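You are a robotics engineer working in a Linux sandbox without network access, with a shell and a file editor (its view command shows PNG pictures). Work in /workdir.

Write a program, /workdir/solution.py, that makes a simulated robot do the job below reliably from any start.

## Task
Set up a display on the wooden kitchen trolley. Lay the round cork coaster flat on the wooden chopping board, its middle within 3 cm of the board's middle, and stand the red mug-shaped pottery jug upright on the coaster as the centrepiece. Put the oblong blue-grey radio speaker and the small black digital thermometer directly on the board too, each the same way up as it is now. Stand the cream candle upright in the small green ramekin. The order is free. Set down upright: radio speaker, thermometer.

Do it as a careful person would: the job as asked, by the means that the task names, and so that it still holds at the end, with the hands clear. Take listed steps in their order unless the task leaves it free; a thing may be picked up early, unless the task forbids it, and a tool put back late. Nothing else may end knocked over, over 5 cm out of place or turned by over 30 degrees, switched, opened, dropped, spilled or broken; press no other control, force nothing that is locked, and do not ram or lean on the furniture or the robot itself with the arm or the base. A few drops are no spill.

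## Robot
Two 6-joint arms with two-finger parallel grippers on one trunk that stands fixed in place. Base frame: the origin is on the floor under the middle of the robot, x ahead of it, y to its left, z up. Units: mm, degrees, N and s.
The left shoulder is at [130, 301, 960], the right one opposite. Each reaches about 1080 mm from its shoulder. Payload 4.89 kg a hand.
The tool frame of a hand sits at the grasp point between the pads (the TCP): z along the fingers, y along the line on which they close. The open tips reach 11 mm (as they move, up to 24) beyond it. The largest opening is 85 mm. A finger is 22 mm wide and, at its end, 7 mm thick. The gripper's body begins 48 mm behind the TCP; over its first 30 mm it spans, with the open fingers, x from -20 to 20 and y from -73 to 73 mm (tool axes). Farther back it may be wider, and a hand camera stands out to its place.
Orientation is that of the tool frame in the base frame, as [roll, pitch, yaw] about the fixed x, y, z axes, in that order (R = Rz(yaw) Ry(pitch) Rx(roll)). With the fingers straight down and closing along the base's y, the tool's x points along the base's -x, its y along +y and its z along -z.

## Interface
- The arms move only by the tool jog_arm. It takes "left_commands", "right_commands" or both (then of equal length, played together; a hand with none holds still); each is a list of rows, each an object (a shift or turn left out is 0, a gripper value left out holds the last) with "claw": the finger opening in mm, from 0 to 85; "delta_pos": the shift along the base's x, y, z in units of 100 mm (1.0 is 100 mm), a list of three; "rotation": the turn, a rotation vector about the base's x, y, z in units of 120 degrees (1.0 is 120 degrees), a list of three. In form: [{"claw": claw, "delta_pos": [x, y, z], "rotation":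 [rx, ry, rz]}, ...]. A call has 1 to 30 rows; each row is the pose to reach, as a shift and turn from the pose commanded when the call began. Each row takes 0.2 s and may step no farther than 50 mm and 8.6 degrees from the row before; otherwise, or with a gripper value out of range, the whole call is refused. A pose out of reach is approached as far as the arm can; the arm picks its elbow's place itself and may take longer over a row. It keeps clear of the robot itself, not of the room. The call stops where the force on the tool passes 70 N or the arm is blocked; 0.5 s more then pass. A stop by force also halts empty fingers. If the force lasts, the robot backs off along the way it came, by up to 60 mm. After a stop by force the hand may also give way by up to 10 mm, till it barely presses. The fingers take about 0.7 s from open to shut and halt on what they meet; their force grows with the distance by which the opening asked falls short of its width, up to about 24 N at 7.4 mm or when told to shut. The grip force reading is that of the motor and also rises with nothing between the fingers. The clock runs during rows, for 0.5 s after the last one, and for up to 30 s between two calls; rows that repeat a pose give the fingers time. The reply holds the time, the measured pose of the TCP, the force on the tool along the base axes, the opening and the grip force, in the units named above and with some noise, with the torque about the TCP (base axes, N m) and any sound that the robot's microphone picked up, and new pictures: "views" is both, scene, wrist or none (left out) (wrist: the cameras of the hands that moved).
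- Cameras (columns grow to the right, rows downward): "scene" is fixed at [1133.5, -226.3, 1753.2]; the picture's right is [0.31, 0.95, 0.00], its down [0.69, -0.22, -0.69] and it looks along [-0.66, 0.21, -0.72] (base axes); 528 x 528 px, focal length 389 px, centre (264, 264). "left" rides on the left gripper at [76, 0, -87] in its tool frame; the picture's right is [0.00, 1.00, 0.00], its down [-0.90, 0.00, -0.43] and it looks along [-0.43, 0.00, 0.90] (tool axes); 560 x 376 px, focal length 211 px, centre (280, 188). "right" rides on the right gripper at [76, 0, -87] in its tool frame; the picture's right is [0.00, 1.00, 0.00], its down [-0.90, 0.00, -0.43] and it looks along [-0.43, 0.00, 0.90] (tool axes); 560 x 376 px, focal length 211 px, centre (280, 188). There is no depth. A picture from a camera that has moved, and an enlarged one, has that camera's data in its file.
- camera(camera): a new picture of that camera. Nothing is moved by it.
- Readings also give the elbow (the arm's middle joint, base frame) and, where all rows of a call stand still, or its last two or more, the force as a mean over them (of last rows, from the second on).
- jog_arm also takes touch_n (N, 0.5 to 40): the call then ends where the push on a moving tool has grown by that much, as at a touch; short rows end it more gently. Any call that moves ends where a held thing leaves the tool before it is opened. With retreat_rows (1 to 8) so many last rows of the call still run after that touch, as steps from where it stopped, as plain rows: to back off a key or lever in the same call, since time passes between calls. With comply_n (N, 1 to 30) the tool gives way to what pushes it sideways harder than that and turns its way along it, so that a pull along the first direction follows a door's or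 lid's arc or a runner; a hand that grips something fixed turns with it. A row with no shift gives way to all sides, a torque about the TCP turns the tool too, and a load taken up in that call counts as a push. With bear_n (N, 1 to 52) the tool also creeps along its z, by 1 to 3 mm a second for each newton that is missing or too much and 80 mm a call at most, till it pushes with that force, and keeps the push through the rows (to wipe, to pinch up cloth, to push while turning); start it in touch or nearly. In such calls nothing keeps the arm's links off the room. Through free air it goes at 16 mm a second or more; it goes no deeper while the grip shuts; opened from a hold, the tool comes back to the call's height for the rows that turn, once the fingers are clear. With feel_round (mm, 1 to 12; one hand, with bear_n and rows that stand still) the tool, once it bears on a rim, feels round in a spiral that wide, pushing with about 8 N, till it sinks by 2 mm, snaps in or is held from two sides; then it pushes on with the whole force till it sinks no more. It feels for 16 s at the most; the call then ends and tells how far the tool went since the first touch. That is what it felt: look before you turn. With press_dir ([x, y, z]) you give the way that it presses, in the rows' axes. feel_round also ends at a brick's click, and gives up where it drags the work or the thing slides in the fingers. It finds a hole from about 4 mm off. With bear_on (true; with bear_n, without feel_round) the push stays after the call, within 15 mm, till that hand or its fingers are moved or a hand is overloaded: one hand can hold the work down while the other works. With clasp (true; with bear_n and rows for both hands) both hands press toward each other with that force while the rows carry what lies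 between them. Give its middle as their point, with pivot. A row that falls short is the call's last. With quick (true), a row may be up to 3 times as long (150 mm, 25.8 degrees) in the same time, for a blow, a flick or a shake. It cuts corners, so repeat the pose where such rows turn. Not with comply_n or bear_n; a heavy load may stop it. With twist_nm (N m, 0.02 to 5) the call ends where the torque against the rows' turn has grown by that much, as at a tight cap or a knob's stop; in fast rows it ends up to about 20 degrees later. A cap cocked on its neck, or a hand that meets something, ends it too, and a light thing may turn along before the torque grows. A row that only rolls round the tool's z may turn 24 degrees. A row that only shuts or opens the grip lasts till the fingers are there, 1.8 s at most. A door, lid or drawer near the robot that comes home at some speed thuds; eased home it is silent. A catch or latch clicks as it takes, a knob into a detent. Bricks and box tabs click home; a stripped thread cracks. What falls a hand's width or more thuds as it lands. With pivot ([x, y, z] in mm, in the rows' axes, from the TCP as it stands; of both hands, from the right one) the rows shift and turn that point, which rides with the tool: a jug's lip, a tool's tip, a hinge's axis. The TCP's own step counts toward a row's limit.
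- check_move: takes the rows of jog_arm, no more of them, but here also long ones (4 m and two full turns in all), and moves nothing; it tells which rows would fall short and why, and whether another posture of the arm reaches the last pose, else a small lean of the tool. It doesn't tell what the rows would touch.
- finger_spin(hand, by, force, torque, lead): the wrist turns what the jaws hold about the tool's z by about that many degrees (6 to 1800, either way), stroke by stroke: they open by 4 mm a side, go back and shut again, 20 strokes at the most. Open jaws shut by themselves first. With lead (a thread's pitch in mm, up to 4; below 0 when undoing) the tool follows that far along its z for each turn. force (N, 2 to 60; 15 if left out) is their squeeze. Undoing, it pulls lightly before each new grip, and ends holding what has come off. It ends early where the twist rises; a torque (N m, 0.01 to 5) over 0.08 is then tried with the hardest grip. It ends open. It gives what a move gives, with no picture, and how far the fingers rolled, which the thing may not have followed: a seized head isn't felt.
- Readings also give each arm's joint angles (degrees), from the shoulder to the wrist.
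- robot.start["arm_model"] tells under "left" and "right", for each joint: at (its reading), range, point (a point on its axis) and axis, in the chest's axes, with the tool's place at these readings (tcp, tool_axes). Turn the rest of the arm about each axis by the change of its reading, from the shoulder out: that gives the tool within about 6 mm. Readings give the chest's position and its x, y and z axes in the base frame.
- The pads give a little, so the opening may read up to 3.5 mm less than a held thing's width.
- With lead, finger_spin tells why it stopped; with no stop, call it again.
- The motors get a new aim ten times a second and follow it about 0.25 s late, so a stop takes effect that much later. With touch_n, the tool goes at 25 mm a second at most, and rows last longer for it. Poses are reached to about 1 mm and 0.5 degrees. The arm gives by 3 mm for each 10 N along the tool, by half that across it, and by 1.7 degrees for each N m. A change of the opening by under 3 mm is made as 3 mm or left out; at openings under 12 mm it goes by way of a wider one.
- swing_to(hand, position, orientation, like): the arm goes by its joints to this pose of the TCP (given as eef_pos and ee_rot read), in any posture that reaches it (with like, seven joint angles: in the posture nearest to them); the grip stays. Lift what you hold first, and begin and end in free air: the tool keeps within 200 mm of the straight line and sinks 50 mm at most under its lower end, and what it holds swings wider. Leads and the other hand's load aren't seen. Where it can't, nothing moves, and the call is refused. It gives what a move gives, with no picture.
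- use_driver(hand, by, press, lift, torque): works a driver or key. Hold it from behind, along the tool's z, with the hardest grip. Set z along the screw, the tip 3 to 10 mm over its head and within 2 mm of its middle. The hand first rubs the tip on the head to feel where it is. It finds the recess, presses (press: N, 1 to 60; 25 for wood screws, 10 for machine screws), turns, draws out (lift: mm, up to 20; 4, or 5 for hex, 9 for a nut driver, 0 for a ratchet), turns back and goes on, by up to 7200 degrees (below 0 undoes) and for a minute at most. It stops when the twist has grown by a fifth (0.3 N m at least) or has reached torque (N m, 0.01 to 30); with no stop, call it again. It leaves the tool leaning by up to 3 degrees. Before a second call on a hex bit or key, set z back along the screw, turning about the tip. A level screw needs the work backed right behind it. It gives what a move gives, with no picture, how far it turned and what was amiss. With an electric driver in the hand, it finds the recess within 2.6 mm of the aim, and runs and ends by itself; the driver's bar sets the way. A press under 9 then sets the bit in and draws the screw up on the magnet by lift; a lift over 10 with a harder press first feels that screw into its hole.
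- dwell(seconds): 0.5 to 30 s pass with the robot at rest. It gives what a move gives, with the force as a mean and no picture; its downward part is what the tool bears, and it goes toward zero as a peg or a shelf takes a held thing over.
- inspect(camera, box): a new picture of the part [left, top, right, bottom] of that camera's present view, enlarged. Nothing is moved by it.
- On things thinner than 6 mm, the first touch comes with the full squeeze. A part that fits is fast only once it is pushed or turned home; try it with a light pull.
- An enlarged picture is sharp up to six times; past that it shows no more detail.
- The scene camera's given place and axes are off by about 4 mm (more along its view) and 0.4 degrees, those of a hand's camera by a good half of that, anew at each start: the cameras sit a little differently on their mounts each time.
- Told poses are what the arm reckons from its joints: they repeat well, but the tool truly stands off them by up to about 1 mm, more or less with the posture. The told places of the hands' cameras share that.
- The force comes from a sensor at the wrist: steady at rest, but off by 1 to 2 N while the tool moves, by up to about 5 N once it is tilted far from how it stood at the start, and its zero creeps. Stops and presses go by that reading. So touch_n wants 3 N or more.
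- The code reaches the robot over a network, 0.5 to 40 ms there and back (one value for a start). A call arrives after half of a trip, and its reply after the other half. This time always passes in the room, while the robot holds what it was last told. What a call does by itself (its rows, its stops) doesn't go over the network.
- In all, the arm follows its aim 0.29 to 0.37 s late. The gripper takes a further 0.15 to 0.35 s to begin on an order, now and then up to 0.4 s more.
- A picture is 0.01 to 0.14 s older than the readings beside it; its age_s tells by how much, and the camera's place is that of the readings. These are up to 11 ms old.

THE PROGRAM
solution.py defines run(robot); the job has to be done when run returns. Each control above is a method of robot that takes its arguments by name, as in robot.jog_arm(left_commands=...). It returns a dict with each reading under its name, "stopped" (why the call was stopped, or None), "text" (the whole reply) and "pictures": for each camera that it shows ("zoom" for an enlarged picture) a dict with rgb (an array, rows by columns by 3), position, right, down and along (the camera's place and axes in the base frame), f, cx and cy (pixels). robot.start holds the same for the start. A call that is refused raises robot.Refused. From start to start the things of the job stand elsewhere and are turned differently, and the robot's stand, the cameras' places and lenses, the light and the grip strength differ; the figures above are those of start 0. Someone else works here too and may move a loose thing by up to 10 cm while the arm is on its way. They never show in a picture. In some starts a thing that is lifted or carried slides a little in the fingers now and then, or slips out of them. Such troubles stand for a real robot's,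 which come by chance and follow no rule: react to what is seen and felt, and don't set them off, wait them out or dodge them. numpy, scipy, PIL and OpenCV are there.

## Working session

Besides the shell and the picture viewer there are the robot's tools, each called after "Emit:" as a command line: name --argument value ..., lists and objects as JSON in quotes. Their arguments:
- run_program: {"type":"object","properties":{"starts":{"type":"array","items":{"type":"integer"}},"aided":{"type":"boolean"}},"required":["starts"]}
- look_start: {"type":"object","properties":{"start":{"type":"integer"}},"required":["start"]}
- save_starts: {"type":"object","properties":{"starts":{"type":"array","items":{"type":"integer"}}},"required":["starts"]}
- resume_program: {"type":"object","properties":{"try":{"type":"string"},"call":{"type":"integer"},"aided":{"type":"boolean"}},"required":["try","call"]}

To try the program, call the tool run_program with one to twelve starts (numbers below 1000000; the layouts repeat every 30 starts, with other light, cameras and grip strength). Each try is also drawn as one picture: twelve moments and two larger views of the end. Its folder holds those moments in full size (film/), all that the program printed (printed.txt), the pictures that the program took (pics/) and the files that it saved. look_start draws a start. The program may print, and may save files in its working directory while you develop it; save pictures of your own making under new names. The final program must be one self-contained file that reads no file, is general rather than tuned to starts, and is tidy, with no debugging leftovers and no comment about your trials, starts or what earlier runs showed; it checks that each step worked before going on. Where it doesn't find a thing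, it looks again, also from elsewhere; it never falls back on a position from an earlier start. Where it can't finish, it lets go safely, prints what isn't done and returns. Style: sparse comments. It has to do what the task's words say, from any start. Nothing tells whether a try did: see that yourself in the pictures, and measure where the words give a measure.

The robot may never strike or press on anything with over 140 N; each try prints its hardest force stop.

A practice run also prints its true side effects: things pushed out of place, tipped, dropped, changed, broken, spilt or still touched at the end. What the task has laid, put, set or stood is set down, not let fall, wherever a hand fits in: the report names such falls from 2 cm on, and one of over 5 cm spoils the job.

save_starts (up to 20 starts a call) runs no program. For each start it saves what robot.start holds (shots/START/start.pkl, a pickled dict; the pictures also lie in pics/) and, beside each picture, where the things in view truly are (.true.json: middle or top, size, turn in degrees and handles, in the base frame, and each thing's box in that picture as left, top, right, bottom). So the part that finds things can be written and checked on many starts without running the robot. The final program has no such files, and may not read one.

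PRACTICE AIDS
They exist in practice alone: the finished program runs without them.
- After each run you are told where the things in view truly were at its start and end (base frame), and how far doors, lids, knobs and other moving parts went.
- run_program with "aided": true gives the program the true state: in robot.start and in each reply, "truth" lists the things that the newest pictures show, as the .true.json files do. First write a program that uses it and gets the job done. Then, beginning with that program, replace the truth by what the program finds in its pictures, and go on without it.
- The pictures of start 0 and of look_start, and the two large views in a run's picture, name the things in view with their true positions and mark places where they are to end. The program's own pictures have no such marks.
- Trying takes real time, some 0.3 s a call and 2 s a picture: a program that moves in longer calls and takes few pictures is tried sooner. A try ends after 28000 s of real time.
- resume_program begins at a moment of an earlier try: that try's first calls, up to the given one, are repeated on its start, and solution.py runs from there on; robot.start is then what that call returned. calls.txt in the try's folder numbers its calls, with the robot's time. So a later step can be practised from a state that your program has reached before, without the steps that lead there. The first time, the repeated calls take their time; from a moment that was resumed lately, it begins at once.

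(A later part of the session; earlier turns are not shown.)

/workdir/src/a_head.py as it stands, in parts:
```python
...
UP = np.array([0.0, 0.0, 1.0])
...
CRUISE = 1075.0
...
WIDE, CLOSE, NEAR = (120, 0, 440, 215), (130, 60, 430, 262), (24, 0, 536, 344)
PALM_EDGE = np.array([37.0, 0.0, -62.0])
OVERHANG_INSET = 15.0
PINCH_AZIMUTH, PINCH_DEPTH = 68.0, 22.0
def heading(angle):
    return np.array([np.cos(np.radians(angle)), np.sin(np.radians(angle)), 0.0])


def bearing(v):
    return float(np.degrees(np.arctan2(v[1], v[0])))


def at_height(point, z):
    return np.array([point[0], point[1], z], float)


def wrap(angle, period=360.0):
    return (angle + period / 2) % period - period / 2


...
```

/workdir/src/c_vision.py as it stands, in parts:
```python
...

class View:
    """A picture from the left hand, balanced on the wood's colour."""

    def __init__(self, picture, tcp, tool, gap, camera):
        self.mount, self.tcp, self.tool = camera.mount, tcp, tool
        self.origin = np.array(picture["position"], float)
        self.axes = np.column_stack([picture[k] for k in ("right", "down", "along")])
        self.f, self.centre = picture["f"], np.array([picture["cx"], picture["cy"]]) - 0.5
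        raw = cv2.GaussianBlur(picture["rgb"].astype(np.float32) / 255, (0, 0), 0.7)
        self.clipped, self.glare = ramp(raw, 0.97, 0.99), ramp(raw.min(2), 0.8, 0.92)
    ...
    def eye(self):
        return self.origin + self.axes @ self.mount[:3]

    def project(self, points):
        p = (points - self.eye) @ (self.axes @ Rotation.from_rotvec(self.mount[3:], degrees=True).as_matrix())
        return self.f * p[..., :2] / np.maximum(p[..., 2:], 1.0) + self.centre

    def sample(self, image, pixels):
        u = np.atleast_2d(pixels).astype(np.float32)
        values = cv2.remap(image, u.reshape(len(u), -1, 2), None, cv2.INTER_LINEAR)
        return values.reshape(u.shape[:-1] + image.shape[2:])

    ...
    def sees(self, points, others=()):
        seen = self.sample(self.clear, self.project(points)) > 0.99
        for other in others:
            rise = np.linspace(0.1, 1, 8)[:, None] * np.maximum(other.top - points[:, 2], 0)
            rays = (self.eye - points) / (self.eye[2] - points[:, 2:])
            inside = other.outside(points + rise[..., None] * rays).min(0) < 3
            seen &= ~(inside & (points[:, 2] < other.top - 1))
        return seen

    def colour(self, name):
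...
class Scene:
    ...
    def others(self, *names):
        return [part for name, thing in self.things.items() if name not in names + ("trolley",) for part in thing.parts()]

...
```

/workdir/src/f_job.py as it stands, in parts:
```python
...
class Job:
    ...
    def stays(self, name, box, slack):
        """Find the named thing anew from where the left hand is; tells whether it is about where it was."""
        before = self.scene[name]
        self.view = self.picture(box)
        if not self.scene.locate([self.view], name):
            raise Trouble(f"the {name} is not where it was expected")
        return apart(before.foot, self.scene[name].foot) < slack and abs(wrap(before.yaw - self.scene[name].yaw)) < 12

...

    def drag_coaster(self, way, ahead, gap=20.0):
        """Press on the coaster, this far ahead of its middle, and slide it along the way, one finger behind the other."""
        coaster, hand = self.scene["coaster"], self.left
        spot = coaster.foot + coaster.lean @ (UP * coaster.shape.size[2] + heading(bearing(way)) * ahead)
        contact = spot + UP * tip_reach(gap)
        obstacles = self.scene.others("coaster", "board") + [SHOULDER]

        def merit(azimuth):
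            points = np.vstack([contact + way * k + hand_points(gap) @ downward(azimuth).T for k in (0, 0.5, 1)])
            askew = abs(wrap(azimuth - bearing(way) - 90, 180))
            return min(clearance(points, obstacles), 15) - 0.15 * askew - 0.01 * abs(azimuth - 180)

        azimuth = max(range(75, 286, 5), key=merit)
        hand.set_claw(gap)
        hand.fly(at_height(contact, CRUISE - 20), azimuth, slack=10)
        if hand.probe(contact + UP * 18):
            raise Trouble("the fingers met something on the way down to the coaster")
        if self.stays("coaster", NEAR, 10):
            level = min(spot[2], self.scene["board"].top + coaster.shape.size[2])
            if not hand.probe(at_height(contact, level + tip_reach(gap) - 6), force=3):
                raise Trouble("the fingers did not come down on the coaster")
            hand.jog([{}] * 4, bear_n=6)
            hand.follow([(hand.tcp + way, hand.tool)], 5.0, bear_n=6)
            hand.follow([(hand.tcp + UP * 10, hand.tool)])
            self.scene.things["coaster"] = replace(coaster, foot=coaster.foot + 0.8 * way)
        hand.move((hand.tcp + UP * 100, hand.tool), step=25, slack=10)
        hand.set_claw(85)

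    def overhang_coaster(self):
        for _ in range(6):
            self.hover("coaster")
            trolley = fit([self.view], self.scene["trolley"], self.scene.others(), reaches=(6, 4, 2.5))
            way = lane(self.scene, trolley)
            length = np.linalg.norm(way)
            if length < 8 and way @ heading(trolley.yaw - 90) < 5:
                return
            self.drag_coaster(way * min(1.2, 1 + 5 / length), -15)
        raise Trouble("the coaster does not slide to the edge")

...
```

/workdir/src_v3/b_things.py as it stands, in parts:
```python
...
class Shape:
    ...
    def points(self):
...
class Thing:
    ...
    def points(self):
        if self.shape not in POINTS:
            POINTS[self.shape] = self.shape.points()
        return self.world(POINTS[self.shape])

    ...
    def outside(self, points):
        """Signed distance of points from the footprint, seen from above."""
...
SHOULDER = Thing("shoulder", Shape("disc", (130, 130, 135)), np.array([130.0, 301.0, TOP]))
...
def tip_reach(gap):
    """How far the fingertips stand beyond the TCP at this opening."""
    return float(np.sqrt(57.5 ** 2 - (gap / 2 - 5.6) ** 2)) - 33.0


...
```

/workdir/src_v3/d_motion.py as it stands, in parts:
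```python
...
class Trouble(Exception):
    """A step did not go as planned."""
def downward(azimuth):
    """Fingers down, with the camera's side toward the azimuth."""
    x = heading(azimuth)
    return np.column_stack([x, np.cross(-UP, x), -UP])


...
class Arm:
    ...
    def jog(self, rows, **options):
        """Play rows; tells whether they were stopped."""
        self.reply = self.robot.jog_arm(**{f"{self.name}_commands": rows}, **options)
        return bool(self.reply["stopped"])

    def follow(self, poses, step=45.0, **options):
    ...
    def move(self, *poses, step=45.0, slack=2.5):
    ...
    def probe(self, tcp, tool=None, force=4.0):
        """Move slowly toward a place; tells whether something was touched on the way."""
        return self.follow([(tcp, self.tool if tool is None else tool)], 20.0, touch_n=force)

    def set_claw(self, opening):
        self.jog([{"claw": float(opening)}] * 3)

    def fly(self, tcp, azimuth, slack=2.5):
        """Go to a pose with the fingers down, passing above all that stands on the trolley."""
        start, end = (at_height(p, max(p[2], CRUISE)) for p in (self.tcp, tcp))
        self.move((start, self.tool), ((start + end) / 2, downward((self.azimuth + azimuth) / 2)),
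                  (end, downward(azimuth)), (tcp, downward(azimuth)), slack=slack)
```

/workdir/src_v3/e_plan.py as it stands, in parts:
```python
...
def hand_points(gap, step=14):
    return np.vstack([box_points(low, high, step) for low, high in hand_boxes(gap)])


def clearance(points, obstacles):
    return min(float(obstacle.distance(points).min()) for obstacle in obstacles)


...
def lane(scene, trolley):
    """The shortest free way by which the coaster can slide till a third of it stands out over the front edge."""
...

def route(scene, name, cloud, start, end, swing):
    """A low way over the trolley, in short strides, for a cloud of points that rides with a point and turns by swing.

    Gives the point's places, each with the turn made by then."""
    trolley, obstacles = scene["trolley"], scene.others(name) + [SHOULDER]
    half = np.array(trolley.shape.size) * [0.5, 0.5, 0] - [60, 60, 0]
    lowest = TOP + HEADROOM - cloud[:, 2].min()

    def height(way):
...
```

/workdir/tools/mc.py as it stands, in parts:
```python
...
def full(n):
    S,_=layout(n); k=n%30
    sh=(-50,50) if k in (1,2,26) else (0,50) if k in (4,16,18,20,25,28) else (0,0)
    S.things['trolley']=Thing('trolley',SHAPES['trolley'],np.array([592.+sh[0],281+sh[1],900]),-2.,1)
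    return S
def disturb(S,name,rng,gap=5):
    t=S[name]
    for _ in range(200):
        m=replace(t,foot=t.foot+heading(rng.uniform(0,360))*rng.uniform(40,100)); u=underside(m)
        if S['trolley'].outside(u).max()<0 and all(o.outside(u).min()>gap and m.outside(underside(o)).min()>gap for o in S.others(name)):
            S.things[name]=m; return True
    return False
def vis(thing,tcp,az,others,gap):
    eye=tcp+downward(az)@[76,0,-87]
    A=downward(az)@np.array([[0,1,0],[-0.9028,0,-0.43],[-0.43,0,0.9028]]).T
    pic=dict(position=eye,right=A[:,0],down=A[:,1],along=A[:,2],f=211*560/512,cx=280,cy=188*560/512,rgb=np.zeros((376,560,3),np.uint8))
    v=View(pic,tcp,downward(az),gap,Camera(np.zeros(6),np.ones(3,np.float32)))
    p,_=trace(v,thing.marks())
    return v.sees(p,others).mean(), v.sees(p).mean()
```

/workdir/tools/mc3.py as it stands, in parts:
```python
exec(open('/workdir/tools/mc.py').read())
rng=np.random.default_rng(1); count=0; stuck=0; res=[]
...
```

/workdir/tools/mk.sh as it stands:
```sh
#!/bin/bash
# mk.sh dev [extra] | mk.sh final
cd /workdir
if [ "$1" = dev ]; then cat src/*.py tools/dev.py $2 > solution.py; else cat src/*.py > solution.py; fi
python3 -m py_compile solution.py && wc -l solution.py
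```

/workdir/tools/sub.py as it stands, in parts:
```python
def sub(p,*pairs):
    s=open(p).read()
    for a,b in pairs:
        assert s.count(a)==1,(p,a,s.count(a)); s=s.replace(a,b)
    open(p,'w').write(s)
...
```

```bash
cd /workdir; cp -r src src_v4; cat tools/sub.py; python3 - <<'E'
import sys; sys.path.insert(0,'tools')
from sub import sub
sub('src/a_head.py',("PALM_EDGE = np.array([37.0, 0.0, -62.0])","EYE, PALM_EDGE = np.array([[76.0, 0.0, -87.0], [37.0, 0.0, -62.0]])"))
sub('src/c_vision.py',('''class View:
''','''def hidden(points, eye, others):
    """Which points the other things hide from the eye."""
    rays, covered = (eye - points) / (eye[2] - points[:, 2:]), np.zeros(len(points), bool)
    for other in others:
        rise = np.linspace(0.1, 1, 8)[:, None] * np.maximum(other.top - points[:, 2], 0)
        covered |= (other.outside(points + rise[..., None] * rays).min(0) < 3) & (points[:, 2] < other.top - 1)
    return covered


class View:
'''),('''        seen = self.sample(self.clear, self.project(points)) > 0.99
        for other in others:
            rise = np.linspace(0.1, 1, 8)[:, None] * np.maximum(other.top - points[:, 2], 0)
            rays = (self.eye - points) / (self.eye[2] - points[:, 2:])
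            inside = other.outside(points + rise[..., None] * rays).min(0) < 3
            seen &= ~(inside & (points[:, 2] < other.top - 1))
        return seen
''','''        return (self.sample(self.clear, self.project(points)) > 0.99) & ~hidden(points, self.eye, others)
'''))
sub('src/e_plan.py',('''def route(scene''','''def plan_drag(scene, way, ahead, gap):
    """Where the TCP begins and ends a drag of the coaster, and the hand's azimuth: one finger behind the other.

    The fingers press this far ahead of the middle; where the hand is cramped or cannot see, farther on."""
    coaster, along = scene["coaster"], heading(bearing(way))
    first = coaster.foot + coaster.lean @ (UP * coaster.shape.size[2] + along * ahead) + UP * tip_reach(gap)
    obstacles, hand = scene.others("coaster", "board") + [SHOULDER], hand_points(gap)

    def merit(choice):
        lead, azimuth = choice
        start, tool = first + along * lead, downward(azimuth)
        room = clearance(np.vstack([tcp + hand @ tool.T for tcp in np.linspace(start, first + way, 3)]), obstacles)
        blind = hidden(coaster.points(), start + UP * DRAG_LOOK + tool @ EYE, obstacles).mean()
        askew = abs(wrap(azimuth - bearing(way) - 90, 180))
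        return min(room, 15) - 30 * blind - 0.15 * askew - 0.1 * lead - 0.01 * abs(azimuth - 180)

    leads = [0] + [lead for lead in (20, 40) if ahead + lead <= 25 and lead < np.linalg.norm(way) - 10]
    lead, azimuth = max(((lead, azimuth) for lead in leads for azimuth in range(75, 286, 5)), key=merit)
    return first + along * lead, first + way, azimuth


def route(scene'''))
sub('src/a_head.py',("OVERHANG_INSET = 15.0","OVERHANG_INSET, DRAG_LOOK = 15.0, 18.0"))
s=open('src/f_job.py').read()
a=s.index("    def drag_coaster"); b=s.index("    def overhang_coaster")
s=s[:a]+'''    def drag_coaster(self, way, ahead, gap=20.0):
        """Press on the coaster with the fingertips and slide it along the way."""
        coaster, hand = self.scene["coaster"], self.left
        start, end, azimuth = plan_drag(self.scene, way, ahead, gap)
        hand.set_claw(gap)
        hand.fly(at_height(start, CRUISE - 20), azimuth, slack=10)
        if hand.probe(start + UP * DRAG_LOOK):
            raise Trouble("the fingers met something on the way down to the coaster")
        if self.stays("coaster", NEAR, 10):
            level = min(start[2], self.scene["board"].top + coaster.shape.size[2] + tip_reach(gap))
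            if not hand.probe(at_height(start, level - 6), force=3):
                raise Trouble("the fingers did not come down on the coaster")
            hand.jog([{}] * 4, bear_n=6)
            hand.follow([(hand.tcp + end - start, hand.tool)], 5.0, bear_n=6)
            hand.follow([(hand.tcp + UP * 10, hand.tool)])
            self.scene.things["coaster"] = replace(coaster, foot=coaster.foot + 0.8 * (end - start))
        hand.move((hand.tcp + UP * 100, hand.tool), step=25, slack=10)
        hand.set_claw(85)

'''+s[b:]
s=s.replace('''    def overhang_coaster(self):
        for _ in range(6):''','''    def overhang_coaster(self):
        for _ in range(8):''')
open('src/f_job.py','w').write(s)
E
cat > tools/mc1.py <<'E'
exec(open('/workdir/tools/mc.py').read())
rng=np.random.default_rng(int(sys.argv[1])); worst=[]
for n in range(210+int(sys.argv[1]),240,2):
  for who in (None,)+('coaster','jug')*6:
    S=full(n)
    if who and not disturb(S,who,rng,gap=3): continue
    log=[]; f0=S['coaster'].foot[:2].round()
    for it in range(9):
        try: way=lane(S,S['trolley'])
        except Trouble: log.append('NO LANE'); break
        L=np.linalg.norm(way)
        if L<8 and way@heading(-92)<5: break
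        c=S['coaster']; hv=vis(c,at_height(c.foot,CRUISE)-[30,0,0],180,S.others('coaster'),85)[0]
        t=time.time(); a,b,az=plan_drag(S,way*min(1.2,1+5/L),-15,20.); t=time.time()-t
        O=S.others('coaster','board')
        room=clearance(np.vstack([p+hand_points(20)@downward(az).T for p in np.linspace(a,b,7)]),O)
        v=vis(c,a+UP*18,az,S.others('coaster'),20.)[0]
        log.append((round(float((a-c.foot)@heading(bearing(way)))),az,round(room),round(float(v),2),round(float(hv),2)))
        S.things['coaster']=replace(c,foot=c.foot+0.83*(b-a))
    bad=any(x=='NO LANE' or x[2]<6 or x[3]<0.5 or x[4]<0.6 for x in log) or len(log)>4
    worst.append(len(log))
    if bad or (who is None and log[0][:2]!=(-15,180)): print(n%30,who,f0,S['jug'].foot[:2].round(),round(S['jug'].yaw),log)
print(np.bincount(worst),t)
E
(time python3 tools/mc1.py 0 > out/m0.txt) 2>&1 & python3 tools/mc1.py 1 > out/m1.txt; wait; cat out/m0.txt out/m1.txt
```

```text
def sub(p,*pairs):
    s=open(p).read()
    for a,b in pairs:
        assert s.count(a)==1,(p,a,s.count(a)); s=s.replace(a,b)
    open(p,'w').write(s)
def between(p,a,b):
    s=open(p).read(); i=s.index(a); return s[i:s.index(b,i)]

real	1m23.250s
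user	1m19.330s
sys	0m2.734s
0 None [815. 100.] [820. 250.] 90 [(-15, 175, 36, 0.67, 1.0), (-15, 175, 87, 0.67, 1.0)]
2 None [765. 150.] [770. 300.] 90 [(-15, 175, 36, 0.67, 1.0), (-15, 175, 87, 0.67, 1.0)]
4 None [815. 150.] [803. 271.] 69 [(5, 175, 26, 0.72, 1.0), (-15, 175, 41, 0.67, 1.0)]
8 None [815. 100.] [820. 250.] 90 [(-15, 175, 36, 0.67, 1.0), (-15, 175, 87, 0.67, 1.0)]
10 None [815. 100.] [820. 250.] 90 [(-15, 175, 36, 0.67, 1.0), (-15, 175, 87, 0.67, 1.0)]
12 None [815. 100.] [820. 250.] 90 [(-15, 175, 36, 0.67, 1.0), (-15, 175, 87, 0.67, 1.0)]
14 None [815. 100.] [820. 250.] 90 [(-15, 175, 36, 0.67, 1.0), (-15, 175, 87, 0.67, 1.0)]
16 None [815. 150.] [820. 300.] 90 [(-15, 175, 36, 0.67, 1.0), (-15, 175, 87, 0.67, 1.0)]
18 None [815. 150.] [834. 273.] 104 [(5, 175, 30, 0.72, 1.0), (-15, 175, 45, 0.67, 1.0)]
20 None [815. 150.] [820. 300.] 90 [(-15, 175, 36, 0.67, 1.0), (-15, 175, 87, 0.67, 1.0)]
22 None [815. 100.] [827. 208.] 87 [(5, 175, 15, 0.72, 1.0), (-15, 175, 30, 0.67, 1.0)]
24 None [815. 100.] [820. 250.] 90 [(-15, 175, 36, 0.67, 1.0), (-15, 175, 87, 0.67, 1.0)]
26 None [765. 150.] [770. 300.] 90 [(-15, 175, 36, 0.67, 1.0), (-15, 175, 87, 0.67, 1.0)]
28 None [815. 150.] [820. 300.] 90 [(-15, 175, 36, 0.67, 1.0), (-15, 175, 87, 0.67, 1.0)]
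[  0   5 151  15] 0.07437610626220703
3 None [815. 100.] [820. 250.] 90 [(-15, 175, 36, 0.67, 1.0), (-15, 175, 87, 0.67, 1.0)]
5 None [815. 100.] [820. 250.] 90 [(-15, 175, 36, 0.67, 1.0), (-15, 175, 87, 0.67, 1.0)]
7 None [815. 100.] [820. 250.] 90 [(-15, 175, 36, 0.67, 1.0), (-15, 175, 87, 0.67, 1.0)]
11 None [815. 100.] [820. 250.] 90 [(-15, 175, 36, 0.67, 1.0), (-15, 175, 87, 0.67, 1.0)]
13 None [815. 100.] [820. 250.] 90 [(-15, 175, 36, 0.67, 1.0), (-15, 175, 87, 0.67, 1.0)]
15 jug [815.  79.] [761. 153.] 11 [(5, 175, 7, 0.72, 1.0), (-15, 175, 4, 0.67, 1.0)]
17 None [815. 100.] [820. 250.] 90 [(-15, 175, 36, 0.67, 1.0), (-15, 175, 87, 0.67, 1.0)]
21 None [815. 100.] [820. 250.] 90 [(-15, 175, 36, 0.67, 1.0), (-15, 175, 87, 0.67, 1.0)]
23 None [815. 100.] [820. 250.] 90 [(-15, 175, 36, 0.67, 1.0), (-15, 175, 87, 0.67, 1.0)]
25 None [815. 150.] [820. 300.] 90 [(-15, 175, 36, 0.67, 1.0), (-15, 175, 87, 0.67, 1.0)]
27 None [815. 100.] [820. 250.] 90 [(-15, 175, 36, 0.67, 1.0), (-15, 175, 87, 0.67, 1.0)]
29 None [815. 100.] [820. 250.] 90 [(-15, 175, 36, 0.67, 1.0), (-15, 175, 87, 0.67, 1.0)]
[  0  15 141  26] 0.08002662658691406
```

```bash
cd /workdir; tools/mk.sh dev
```

```text
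1384 solution.py
```

Emit:
run_program --starts '[414,22,4,18,6]' --aided true

```text
start 414: the program ran to its end; ended at 420 s after 256 calls; force stops 0; side effects: none; picture: runs/034_start414/film.png
truly, at the start (base frame, mm): cork coaster middle [815.0, 100.0, 902.0], turned 0.0 degrees; chopping board middle [490.0, 168.0, 909.0], turned 6.0 degrees; pottery jug middle [820.0, 271.0, 950.0], turned 90.0 degrees; radio speaker middle [463.0, 478.0, 931.0], turned 175.0 degrees; room thermometer middle [415.0, 382.0, 927.0], turned -169.0 degrees; candle middle [490.0, 396.0, 950.0], turned 163.0 degrees; ramekin middle [644.0, 388.0, 922.0], turned 0.0 degrees; cocoa sachet middle [735.0, 461.0, 971.0], turned -69.0 degrees; kitchen trolley drawer middle [590.0, 209.0, 804.0], slid to 0.0 (shut 0.0, open 280.0); cocoa sachet middle [748.0, 490.0, 974.0], turned -159.0 degrees; cocoa sachet middle [764.0, 448.0, 974.0], turned 21.0 degrees
truly, at the end (base frame, mm): cork coaster middle [489.0, 168.0, 920.0], turned 1.0 degrees; chopping board middle [490.0, 168.0, 909.0], turned 6.0 degrees; pottery jug middle [488.0, 190.0, 973.0], turned 91.0 degrees; radio speaker middle [352.0, 153.0, 949.0], turned 96.0 degrees; room thermometer middle [645.0, 115.0, 945.0], turned -84.0 degrees; candle middle [644.0, 390.0, 955.0], turned 163.0 degrees; ramekin middle [644.0, 388.0, 922.0], turned 0.0 degrees; wooden turner middle [935.0, 415.0, 1042.0], turned -126.0 degrees; wooden spoon middle [914.0, 450.0, 1043.0], turned -180.0 degrees; cocoa sachet middle [764.0, 448.0, 974.0], turned 21.0 degrees; cocoa sachet middle [735.0, 461.0, 971.0], turned -69.0 degrees; cocoa sachet middle [748.0, 490.0, 974.0], turned -159.0 degrees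; cocoa sachet middle [777.0, 477.0, 971.0], turned 111.0 degrees; onion middle [764.0, 377.0, 932.0], turned 0.0 degrees; nylon spoon middle [935.0, 485.0, 1039.0], turned 120.0 degrees; sachet tin middle [756.0, 469.0, 957.0], turned -2.0 degrees
truly, parts that move: kitchen trolley drawer slides from 0 (shut) to 280 (open) mm: 0 at the start, 0 to 0 on the way, 0 at the end
The display is set up.

start 22: the program ran to its end; ended at 425 s after 260 calls; force stops 0; side effects: none; picture: runs/034_start22/film.png
truly, at the start (base frame, mm): cork coaster middle [815.0, 100.0, 902.0], turned 0.0 degrees; chopping board middle [526.0, 151.0, 909.0], turned -4.0 degrees; pottery jug middle [828.0, 229.0, 950.0], turned 87.0 degrees; radio speaker middle [470.0, 495.0, 931.0], turned 0.0 degrees; room thermometer middle [387.0, 337.0, 927.0], turned 21.0 degrees; candle middle [497.0, 402.0, 950.0], turned 111.0 degrees; ramekin middle [629.0, 443.0, 922.0], turned -105.0 degrees; cocoa sachet middle [735.0, 461.0, 971.0], turned -69.0 degrees; cocoa sachet middle [748.0, 490.0, 974.0], turned -159.0 degrees; cocoa sachet middle [764.0, 448.0, 974.0], turned 21.0 degrees; sachet tin middle [756.0, 469.0, 957.0], turned -2.0 degrees; cocoa sachet middle [777.0, 477.0, 971.0], turned 111.0 degrees; onion middle [763.0, 377.0, 932.0], turned 0.0 degrees
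truly, at the end (base frame, mm): cork coaster middle [526.0, 152.0, 920.0], turned 2.0 degrees; chopping board middle [526.0, 151.0, 909.0], turned -4.0 degrees; pottery jug middle [525.0, 173.0, 973.0], turned 91.0 degrees; radio speaker middle [390.0, 155.0, 949.0], turned 86.0 degrees; room thermometer middle [668.0, 68.0, 945.0], turned 86.0 degrees; candle middle [630.0, 443.0, 955.0], turned 111.0 degrees; ramekin middle [629.0, 443.0, 922.0], turned -105.0 degrees; wooden turner middle [935.0, 415.0, 1042.0], turned -126.0 degrees; wooden spoon middle [914.0, 450.0, 1043.0], turned -180.0 degrees; cocoa sachet middle [764.0, 448.0, 974.0], turned 21.0 degrees; cocoa sachet middle [735.0, 461.0, 971.0], turned -69.0 degrees; cocoa sachet middle [748.0, 490.0, 974.0], turned -159.0 degrees; cocoa sachet middle [777.0, 477.0, 971.0], turned 111.0 degrees; onion middle [764.0, 377.0, 932.0], turned 0.0 degrees; nylon spoon middle [935.0, 485.0, 1039.0], turned 120.0 degrees; wooden spoon middle [976.0, 414.0, 1043.0], turned -60.0 degrees
The display is set up.

start 4: the program ran to its end; ended at 414 s after 250 calls; force stops 0; side effects: none; picture: runs/034_start4/film.png
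truly, at the start (base frame, mm): cork coaster middle [815.0, 150.0, 902.0], turned 0.0 degrees; chopping board middle [523.0, 237.0, 909.0], turned 179.0 degrees; pottery jug middle [811.0, 291.0, 950.0], turned 69.0 degrees; radio speaker middle [470.0, 545.0, 931.0], turned 0.0 degrees; room thermometer middle [433.0, 483.0, 927.0], turned -179.0 degrees; candle middle [505.0, 426.0, 950.0], turned -9.0 degrees; ramekin middle [655.0, 464.0, 922.0], turned 176.0 degrees; cocoa sachet middle [735.0, 511.0, 971.0], turned -69.0 degrees; cocoa sachet middle [748.0, 540.0, 974.0], turned -159.0 degrees; cocoa sachet middle [764.0, 498.0, 974.0], turned 21.0 degrees; sachet tin middle [756.0, 519.0, 957.0], turned -2.0 degrees; cocoa sachet middle [777.0, 527.0, 971.0], turned 111.0 degrees; onion middle [763.0, 427.0, 932.0], turned 0.0 degrees
truly, at the end (base frame, mm): cork coaster middle [524.0, 237.0, 920.0], turned 2.0 degrees; chopping board middle [523.0, 237.0, 909.0], turned 179.0 degrees; pottery jug middle [528.0, 259.0, 973.0], turned 72.0 degrees; radio speaker middle [384.0, 240.0, 949.0], turned 89.0 degrees; room thermometer middle [670.0, 165.0, 945.0], turned -90.0 degrees; candle middle [656.0, 468.0, 955.0], turned -9.0 degrees; ramekin middle [655.0, 464.0, 922.0], turned 176.0 degrees; wooden turner middle [935.0, 465.0, 1042.0], turned -126.0 degrees; wooden spoon middle [914.0, 500.0, 1043.0], turned -180.0 degrees; cocoa sachet middle [764.0, 498.0, 974.0], turned 21.0 degrees; cocoa sachet middle [735.0, 511.0, 971.0], turned -69.0 degrees; onion middle [764.0, 427.0, 932.0], turned 0.0 degrees; cocoa sachet middle [748.0, 540.0, 974.0], turned -159.0 degrees; wooden spoon middle [976.0, 464.0, 1043.0], turned -60.0 degrees; cocoa sachet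 middle [777.0, 527.0, 971.0], turned 111.0 degrees; nylon spoon middle [935.0, 535.0, 1039.0], turned 120.0 degrees
truly, parts that move: kitchen trolley drawer slides from 0 (shut) to 280 (open) mm: 0 at the start, 0 to 0 on the way, 0 at the end
The display is set up.

start 18: the program ran to its end; ended at 420 s after 258 calls; force stops 0; side effects: none; picture: runs/034_start18/film.png
truly, at the start (base frame, mm): cork coaster middle [815.0, 150.0, 902.0], turned 0.0 degrees; chopping board middle [498.0, 210.0, 909.0], turned 179.0 degrees; pottery jug middle [829.0, 293.0, 950.0], turned 104.0 degrees; radio speaker middle [470.0, 545.0, 931.0], turned 0.0 degrees; room thermometer middle [390.0, 442.0, 927.0], turned -72.0 degrees; candle middle [550.0, 456.0, 950.0], turned -108.0 degrees; ramekin middle [648.0, 467.0, 922.0], turned -90.0 degrees; cocoa sachet middle [735.0, 511.0, 971.0], turned -69.0 degrees; cocoa sachet middle [748.0, 540.0, 974.0], turned -159.0 degrees; cocoa sachet middle [764.0, 498.0, 974.0], turned 21.0 degrees; sachet tin middle [756.0, 519.0, 957.0], turned -2.0 degrees; cocoa sachet middle [777.0, 527.0, 971.0], turned 111.0 degrees; onion middle [763.0, 427.0, 932.0], turned 0.0 degrees
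truly, at the end (base frame, mm): cork coaster middle [500.0, 213.0, 920.0], turned 0.0 degrees; chopping board middle [498.0, 210.0, 909.0], turned 179.0 degrees; pottery jug middle [493.0, 230.0, 973.0], turned 108.0 degrees; radio speaker middle [360.0, 211.0, 949.0], turned 89.0 degrees; room thermometer middle [643.0, 138.0, 945.0], turned -91.0 degrees; candle middle [649.0, 468.0, 955.0], turned -106.0 degrees; ramekin middle [648.0, 467.0, 922.0], turned -90.0 degrees; wooden turner middle [935.0, 465.0, 1042.0], turned -126.0 degrees; wooden spoon middle [914.0, 500.0, 1043.0], turned -180.0 degrees; cocoa sachet middle [764.0, 498.0, 974.0], turned 21.0 degrees; cocoa sachet middle [735.0, 511.0, 971.0], turned -69.0 degrees; onion middle [764.0, 427.0, 932.0], turned 0.0 degrees; cocoa sachet middle [748.0, 540.0, 974.0], turned -159.0 degrees; wooden spoon middle [976.0, 464.0, 1043.0], turned -60.0 degrees; cocoa sachet middle [777.0, 527.0, 971.0], turned 111.0 degrees; nylon spoon middle [935.0, 535.0, 1039.0], turned 120.0 degrees
truly, parts that move: kitchen trolley drawer slides from 0 (shut) to 280 (open) mm: 0 at the start, 0 to 0 on the way, 0 at the end
The display is set up.

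start 6: the program ran to its end; ended at 427 s after 250 calls; force stops 0; side effects: none; picture: runs/034_start6/film.png
truly, at the start (base frame, mm): cork coaster middle [815.0, 100.0, 902.0], turned 0.0 degrees; chopping board middle [559.0, 206.0, 909.0], turned -2.0 degrees; pottery jug middle [816.0, 248.0, 950.0], turned 93.0 degrees; radio speaker middle [470.0, 495.0, 931.0], turned 0.0 degrees; room thermometer middle [407.0, 392.0, 927.0], turned -105.0 degrees; candle middle [471.0, 394.0, 950.0], turned -91.0 degrees; ramekin middle [622.0, 436.0, 922.0], turned 85.0 degrees; cocoa sachet middle [735.0, 461.0, 971.0], turned -69.0 degrees; cocoa sachet middle [748.0, 490.0, 974.0], turned -159.0 degrees; cocoa sachet middle [764.0, 448.0, 974.0], turned 21.0 degrees; sachet tin middle [756.0, 469.0, 957.0], turned -2.0 degrees; cocoa sachet middle [777.0, 477.0, 971.0], turned 111.0 degrees; onion middle [763.0, 377.0, 932.0], turned 0.0 degrees
truly, at the end (base frame, mm): cork coaster middle [559.0, 206.0, 920.0], turned 1.0 degrees; chopping board middle [559.0, 206.0, 909.0], turned -2.0 degrees; pottery jug middle [558.0, 230.0, 973.0], turned 93.0 degrees; radio speaker middle [421.0, 212.0, 949.0], turned 88.0 degrees; room thermometer middle [704.0, 130.0, 945.0], turned -92.0 degrees; candle middle [624.0, 440.0, 955.0], turned -91.0 degrees; ramekin middle [622.0, 436.0, 922.0], turned 85.0 degrees
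truly, parts that move: kitchen trolley drawer slides from 0 (shut) to 280 (open) mm: 0 at the start, 0 to 0 on the way, 0 at the end
The display is set up.
```

```bash
cd /workdir; python3 tools/sum.py 034 | cut -c1-220; grep -n "coaster" runs/034_start414/log.txt | cut -c1-170 | head -40; cat tools/dev.py | head -60
```

```text
== runs/034_start4 250  413.6 END cpu 64 low can0.49 the0.53 Hca0.51
     26   53.4   HAND candle fit 0.66 slide [-1.   1.  -0.8] true [-3.1  0.1] err [1.9 0.9] tilt 0
     32   61.3   HAND candle fit 0.56 slide [ 1.8  2.5 -1.8] true [-2.8  6.9] err [ 3.9 -4.3] tilt 0
     34   63.6   HAND candle fit 0.51 slide [ 2.5  1.8 -1.5] true [-2.6  7.3] err [ 4.6 -5.5] tilt 0
     38   68.2   HAND candle fit 0.61 slide [ 2.5  2.5 -1.8] true [-3.3  7. ] err [ 5.2 -4.4] tilt 0
     41   72.6   HAND candle fit 0.54 slide [ 2.5  2.5 -1. ] true [-2.6  7. ] err [ 4.7 -4.5] tilt 0
== runs/034_start6 250  427.2 END cpu 63 low 
    115  231.9   HAND thermometer fit 0.89 slide [ 0.   0.  -0.8] true [ 3.  -0.4] err [-3.1  0.4] tilt 0
== runs/034_start18 258  419.6 END cpu 65 low can0.52
     39   69.7   HAND candle fit 0.70 slide [ 0.   1.5 -2.5] true [-1.4  4. ] err [ 0.4 -2.5] tilt 0
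    121  231.9   HAND thermometer fit 0.91 slide [ 0.   7.5 -1. ] true [1.8 6.4] err [-2.   1.1] tilt 1
== runs/034_start22 260  425.0 END cpu 64 low 
    119  226.8   HAND thermometer fit 0.92 slide [-1.8  1.8  1. ] true [3.  0.6] err [-4.6  1.2] tilt 0
    173  304.6   HAND speaker fit 0.91 slide [ 0.  -1.  -1.5] true [ 4.  -0.2] err [-4.  -0.8] tilt 1
== runs/034_start414 256  419.6 END cpu 62 low 
1:  0    0.0    TRUE coaster [815.0, 100.0, 902.0] yaw 0.0 tilt 0 foot [900.0, 905.0]
34: 13   23.0     search coaster -> coaster  [814.5 101.3 900. ] yaw 0 score 0.89 err [-0.5  1.3] 
35: 13   23.0   LOC4 True coaster  [814.5 101.3 900. ] yaw 0 score 0.89 err [-0.5  1.3] 
110: 49   86.8   LOC2 True coaster  [814.6 101.6 900. ] yaw 0 score 0.90 err [-0.4  1.6] 
112: 49   86.8 > place_coaster
113: 49   86.8 > overhang_coaster
114: 49   86.8 > hover coaster
117: 51   96.1   LOC1 True coaster  [813.4 101.6 900. ] yaw 0 score 0.89 err [-1.6  1.6] 
118: 51   96.1 > drag_coaster [ -3.  -63.1   0. ] -15
123: 55  105.9   LOC1 True coaster  [813.7 101.4 900. ] yaw 0 score 0.85 err [-1.3  1.4] 
127: 58  112.7    TRUE coaster [815.0, 56.0, 902.0] yaw 0.0 tilt 0 foot [900.0, 905.0]
131: 61  118.1 > hover coaster
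134: 63  119.9     search coaster -> coaster  [812.7  56.6 900. ] yaw 0 score 0.67 err [-1.3  1.6] 
135: 63  119.9   LOC1 True coaster  [812.7  56.6 900. ] yaw 0 score 0.66 err [-1.3  1.6] 
136: 63  119.9 > drag_coaster [ -0.1 -15.9   0. ] -15
141: 67  129.8     search coaster -> coaster  [812.7  56.7 900. ] yaw 0 score 0.69 err [-1.3  1.7] 
142: 67  129.8   LOC1 True coaster  [812.7  56.7 900. ] yaw 0 score 0.69 err [-1.3  1.7] 
146: 70  135.3    TRUE coaster [814.0, 43.0, 902.0] yaw 0.0 tilt 0 foot [900.0, 905.0]
150: 73  140.6 > hover coaster
153: 75  142.5     search coaster -> coaster  [812.6  43.5 900. ] yaw 0 score 0.67 err [-1.4  1.5] 
154: 75  142.5   LOC1 True coaster  [812.6  43.5 900. ] yaw 0 score 0.68 err [-1.4  1.5] 
155: 75  142.5 > pinch_coaster
161: 80  154.4     search coaster -> coaster  [812.5  43.5 900. ] yaw 0 score 0.63 err [-1.5  1.5] 
162: 80  154.4   LOC1 True coaster  [812.5  43.5 900. ] yaw 0 score 0.63 err [-1.5  1.5] 
165: 82  160.6 > lay_coaster
167: 83  163.9    TRUE coaster [816.0, 48.0, 944.0] yaw -2.0 tilt 28 foot [911.0, 977.0]
169: 84  168.9    TRUE coaster [594.0, 127.0, 957.0] yaw -3.0 tilt 28 foot [924.0, 990.0]
171: 85  171.8    TRUE coaster [489.0, 165.0, 956.0] yaw -3.0 tilt 28 foot [923.0, 989.0]
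173: 86  173.3    TRUE coaster [488.0, 166.0, 943.0] yaw -2.0 tilt 28 foot [910.0, 977.0]
175: 87  175.0    TRUE coaster [487.0, 162.0, 936.0] yaw -1.0 tilt 19 foot [912.0, 960.0]
177: 88  178.0    TRUE coaster [489.0, 170.0, 931.0] yaw 0.0 tilt 13 foot [914.0, 948.0]
179: 89  180.7    TRUE coaster [489.0, 168.0, 920.0] yaw 1.0 tilt 0 foot [918.0, 923.0]
183: 92  187.4 > centre_coaster
184: 92  187.4 > hover coaster
187: 94  190.5   LOC1 True coaster  [487.  169.8 918. ] yaw 0 score 0.92 err [-2.   1.8] 
202:100  198.8   LOC2 True coaster  [488.2 170.1 918. ] yaw 0 score 0.95 err [-0.8  2.1] 
306:152  273.0   LOC2 True coaster  [488.4 170.2 918. ] yaw 0 score 0.95 err [-0.6  2.2] 
410:204  346.8   LOC2 True coaster  [488.2 170.1 918. ] yaw 0 score 0.96 err [-0.8  2.1] 
492:245  402.9     search coaster -> coaster  [488.1 169.2 918. ] yaw 0 score 0.66 err [-0.9  1.2] 
493:245  402.9   LOC1 True coaster  [488.1 169.2 918. ] yaw 0 score 0.66 err [-0.9  1.2] 


# ======== development wrapper ========
import json as _json, time as _time, pickle as _pickle, traceback as _tb
np.set_printoptions(precision=1, suppress=True, linewidth=200)
_KEY = {'pottery jug': 'jug', 'candle': 'candle', 'radio speaker': 'speaker', 'room thermometer': 'thermometer', 'ramekin': 'ramekin',
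        'cork coaster': 'coaster', 'chopping board': 'board', 'sachet tin': 'tin', 'onion': 'onion'}
_T = {}; _S = {'n': 0, 'clock': 0, 'pic': 0}
_F = open('log.txt', 'w')
def _log(*a):
    print('%3d %6.1f' % (_S['n'], _S['clock']), *a, file=_F, flush=True)
def _see(r):
    if 'clock' in r: _S['clock'] = r['clock']
    for t in r.get('truth') or []:
        k = _KEY.get(t['name'])
        if not k: continue
        o = _T.get(k)
        if o is None or np.linalg.norm(np.subtract(o['centre'], t['centre'])) > 2.5 or abs(o.get('tilt', 0) - t.get('tilt', 0)) > 2 or abs(wrap(o.get('yaw', 0) - t.get('yaw', 0))) > 3:
            _log('   TRUE', k, t['centre'], 'yaw', t.get('yaw'), 'tilt', t.get('tilt'), 'foot', t.get('foot_top_z'))
        _T[k] = t
class _Proxy:
    def __init__(s, r):
        s.r = r; s.start = r.start; s.Refused = r.Refused; _see(r.start)
    def __getattr__(s, k):
        f = getattr(s.r, k)
        def g(**kw):
            r = f(**kw); _S['n'] += 1
            if 'clock' in r: _S['clock'] = r['clock']
            if k == 'jog_arm':
                h = 'left' if 'left_commands' in kw else 'right'; rows = kw[h + '_commands']
                _log('  jog', h[0], len(rows), {a: b for a, b in kw.items() if 'commands' not in a} or '', 'claw=%s' % rows[0]['claw'] if 'claw' in rows[0] else '',
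                     r[h + '_eef_pos'], r[h + '_ee_rot'], 'F', r[h + '_wrist_force'], 'T', r[h + '_wrist_torque'], 'gap', r[h + '_finger_gap'], 'STOP ' + r['stopped'][:110] if r['stopped'] else '',
                     ' '.join(l for l in r['text'].split('\n') if 'sound' in l or 'short' in l or 'heard' in l)[:200])
            elif k != 'inspect': _log('  call', k, r.get('text', '')[:200])
            _see(r)
            return r
        return g
def _err(t):
    g = _T.get(t.name)
    if not g: return ''
    c = np.array(g['centre'], float)
    if t.name == 'jug': c -= 21 * heading(g['yaw'])
    return 'err %s %s' % ((t.foot - c)[:2], '%.0f' % wrap(t.yaw - g['yaw'], 360 if t.name == 'jug' else 180) if t.shape.kind != 'disc' or t.name == 'jug' else '')
def _show(t):
    return 'None' if t is None else '%s %s %s yaw %.0f score %.2f %s' % (t.name, 'tilt%.0f' % t.tilt if t.tilt > 1 else '', t.foot, t.yaw, t.score, _err(t))
def _wrap(cls, name, after=None, before=None):
    f = getattr(cls, name) if cls else globals()[name]
    def g(*a, **k):
        if before: before(*a, **k)
        try: r = f(*a, **k)
        except Trouble as e:
            if not getattr(e, 'seen', 0): _log('TROUBLE', name, e); e.seen = 1
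            raise
        if after: after(r, *a, **k)
        return r
    if cls: setattr(cls, name, g)
    else: globals()[name] = g
_vi = View.__init__
def _vinit(s, picture, tcp, tool, gap, mount, *a, **k):
    _vi(s, picture, tcp, tool, gap, mount, *a, **k); n = _S['n']
```

View /workdir/runs/034_start414/film.png

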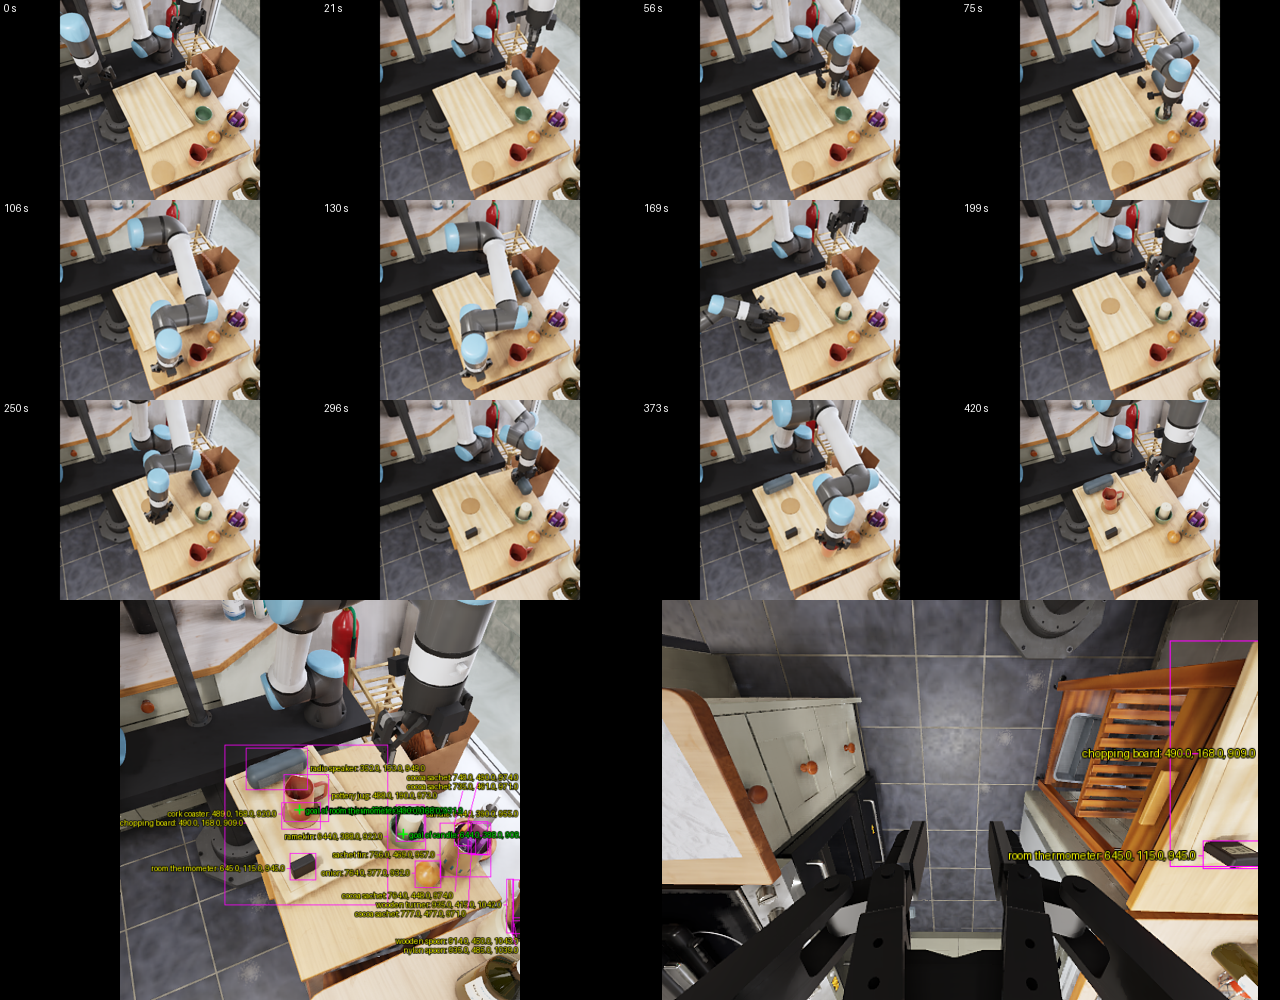

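Emit:
resume_program --try "033_start414" --call 76 --aided true

```text
start 414: the program ran to its end; ended at 547 s after 230 calls; force stops 0; side effects: none; picture: runs/035_start414/film.png
truly, at the start (base frame, mm): cork coaster middle [815.0, 100.0, 902.0], turned 0.0 degrees; chopping board middle [490.0, 168.0, 909.0], turned 6.0 degrees; pottery jug middle [820.0, 271.0, 950.0], turned 90.0 degrees; radio speaker middle [463.0, 478.0, 931.0], turned 175.0 degrees; room thermometer middle [415.0, 382.0, 927.0], turned -169.0 degrees; candle middle [490.0, 396.0, 950.0], turned 163.0 degrees; ramekin middle [644.0, 388.0, 922.0], turned 0.0 degrees; cocoa sachet middle [735.0, 461.0, 971.0], turned -69.0 degrees; kitchen trolley drawer middle [590.0, 209.0, 804.0], slid to 0.0 (shut 0.0, open 280.0); cocoa sachet middle [748.0, 490.0, 974.0], turned -159.0 degrees; cocoa sachet middle [764.0, 448.0, 974.0], turned 21.0 degrees
truly, at the end (base frame, mm): cork coaster middle [491.0, 168.0, 920.0], turned 0.0 degrees; chopping board middle [490.0, 168.0, 909.0], turned 6.0 degrees; pottery jug middle [488.0, 189.0, 973.0], turned 90.0 degrees; radio speaker middle [352.0, 153.0, 949.0], turned 96.0 degrees; room thermometer middle [645.0, 113.0, 945.0], turned -85.0 degrees; candle middle [643.0, 390.0, 955.0], turned 162.0 degrees; ramekin middle [644.0, 388.0, 922.0], turned 0.0 degrees; wooden turner middle [935.0, 415.0, 1042.0], turned -126.0 degrees; wooden spoon middle [914.0, 450.0, 1043.0], turned -180.0 degrees; cocoa sachet middle [764.0, 448.0, 974.0], turned 21.0 degrees; cocoa sachet middle [735.0, 461.0, 971.0], turned -69.0 degrees; cocoa sachet middle [748.0, 490.0, 974.0], turned -159.0 degrees; cocoa sachet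 middle [777.0, 477.0, 971.0], turned 111.0 degrees; onion middle [764.0, 377.0, 932.0], turned 0.0 degrees; nylon spoon middle [935.0, 485.0, 1039.0], turned 120.0 degrees; sachet tin middle [756.0, 469.0, 957.0], turned -2.0 degrees
truly, parts that move: kitchen trolley drawer slides from 0 (shut) to 280 (open) mm: 0 at the start, 0 to 0 on the way, 0 at the end
The display is set up.
```

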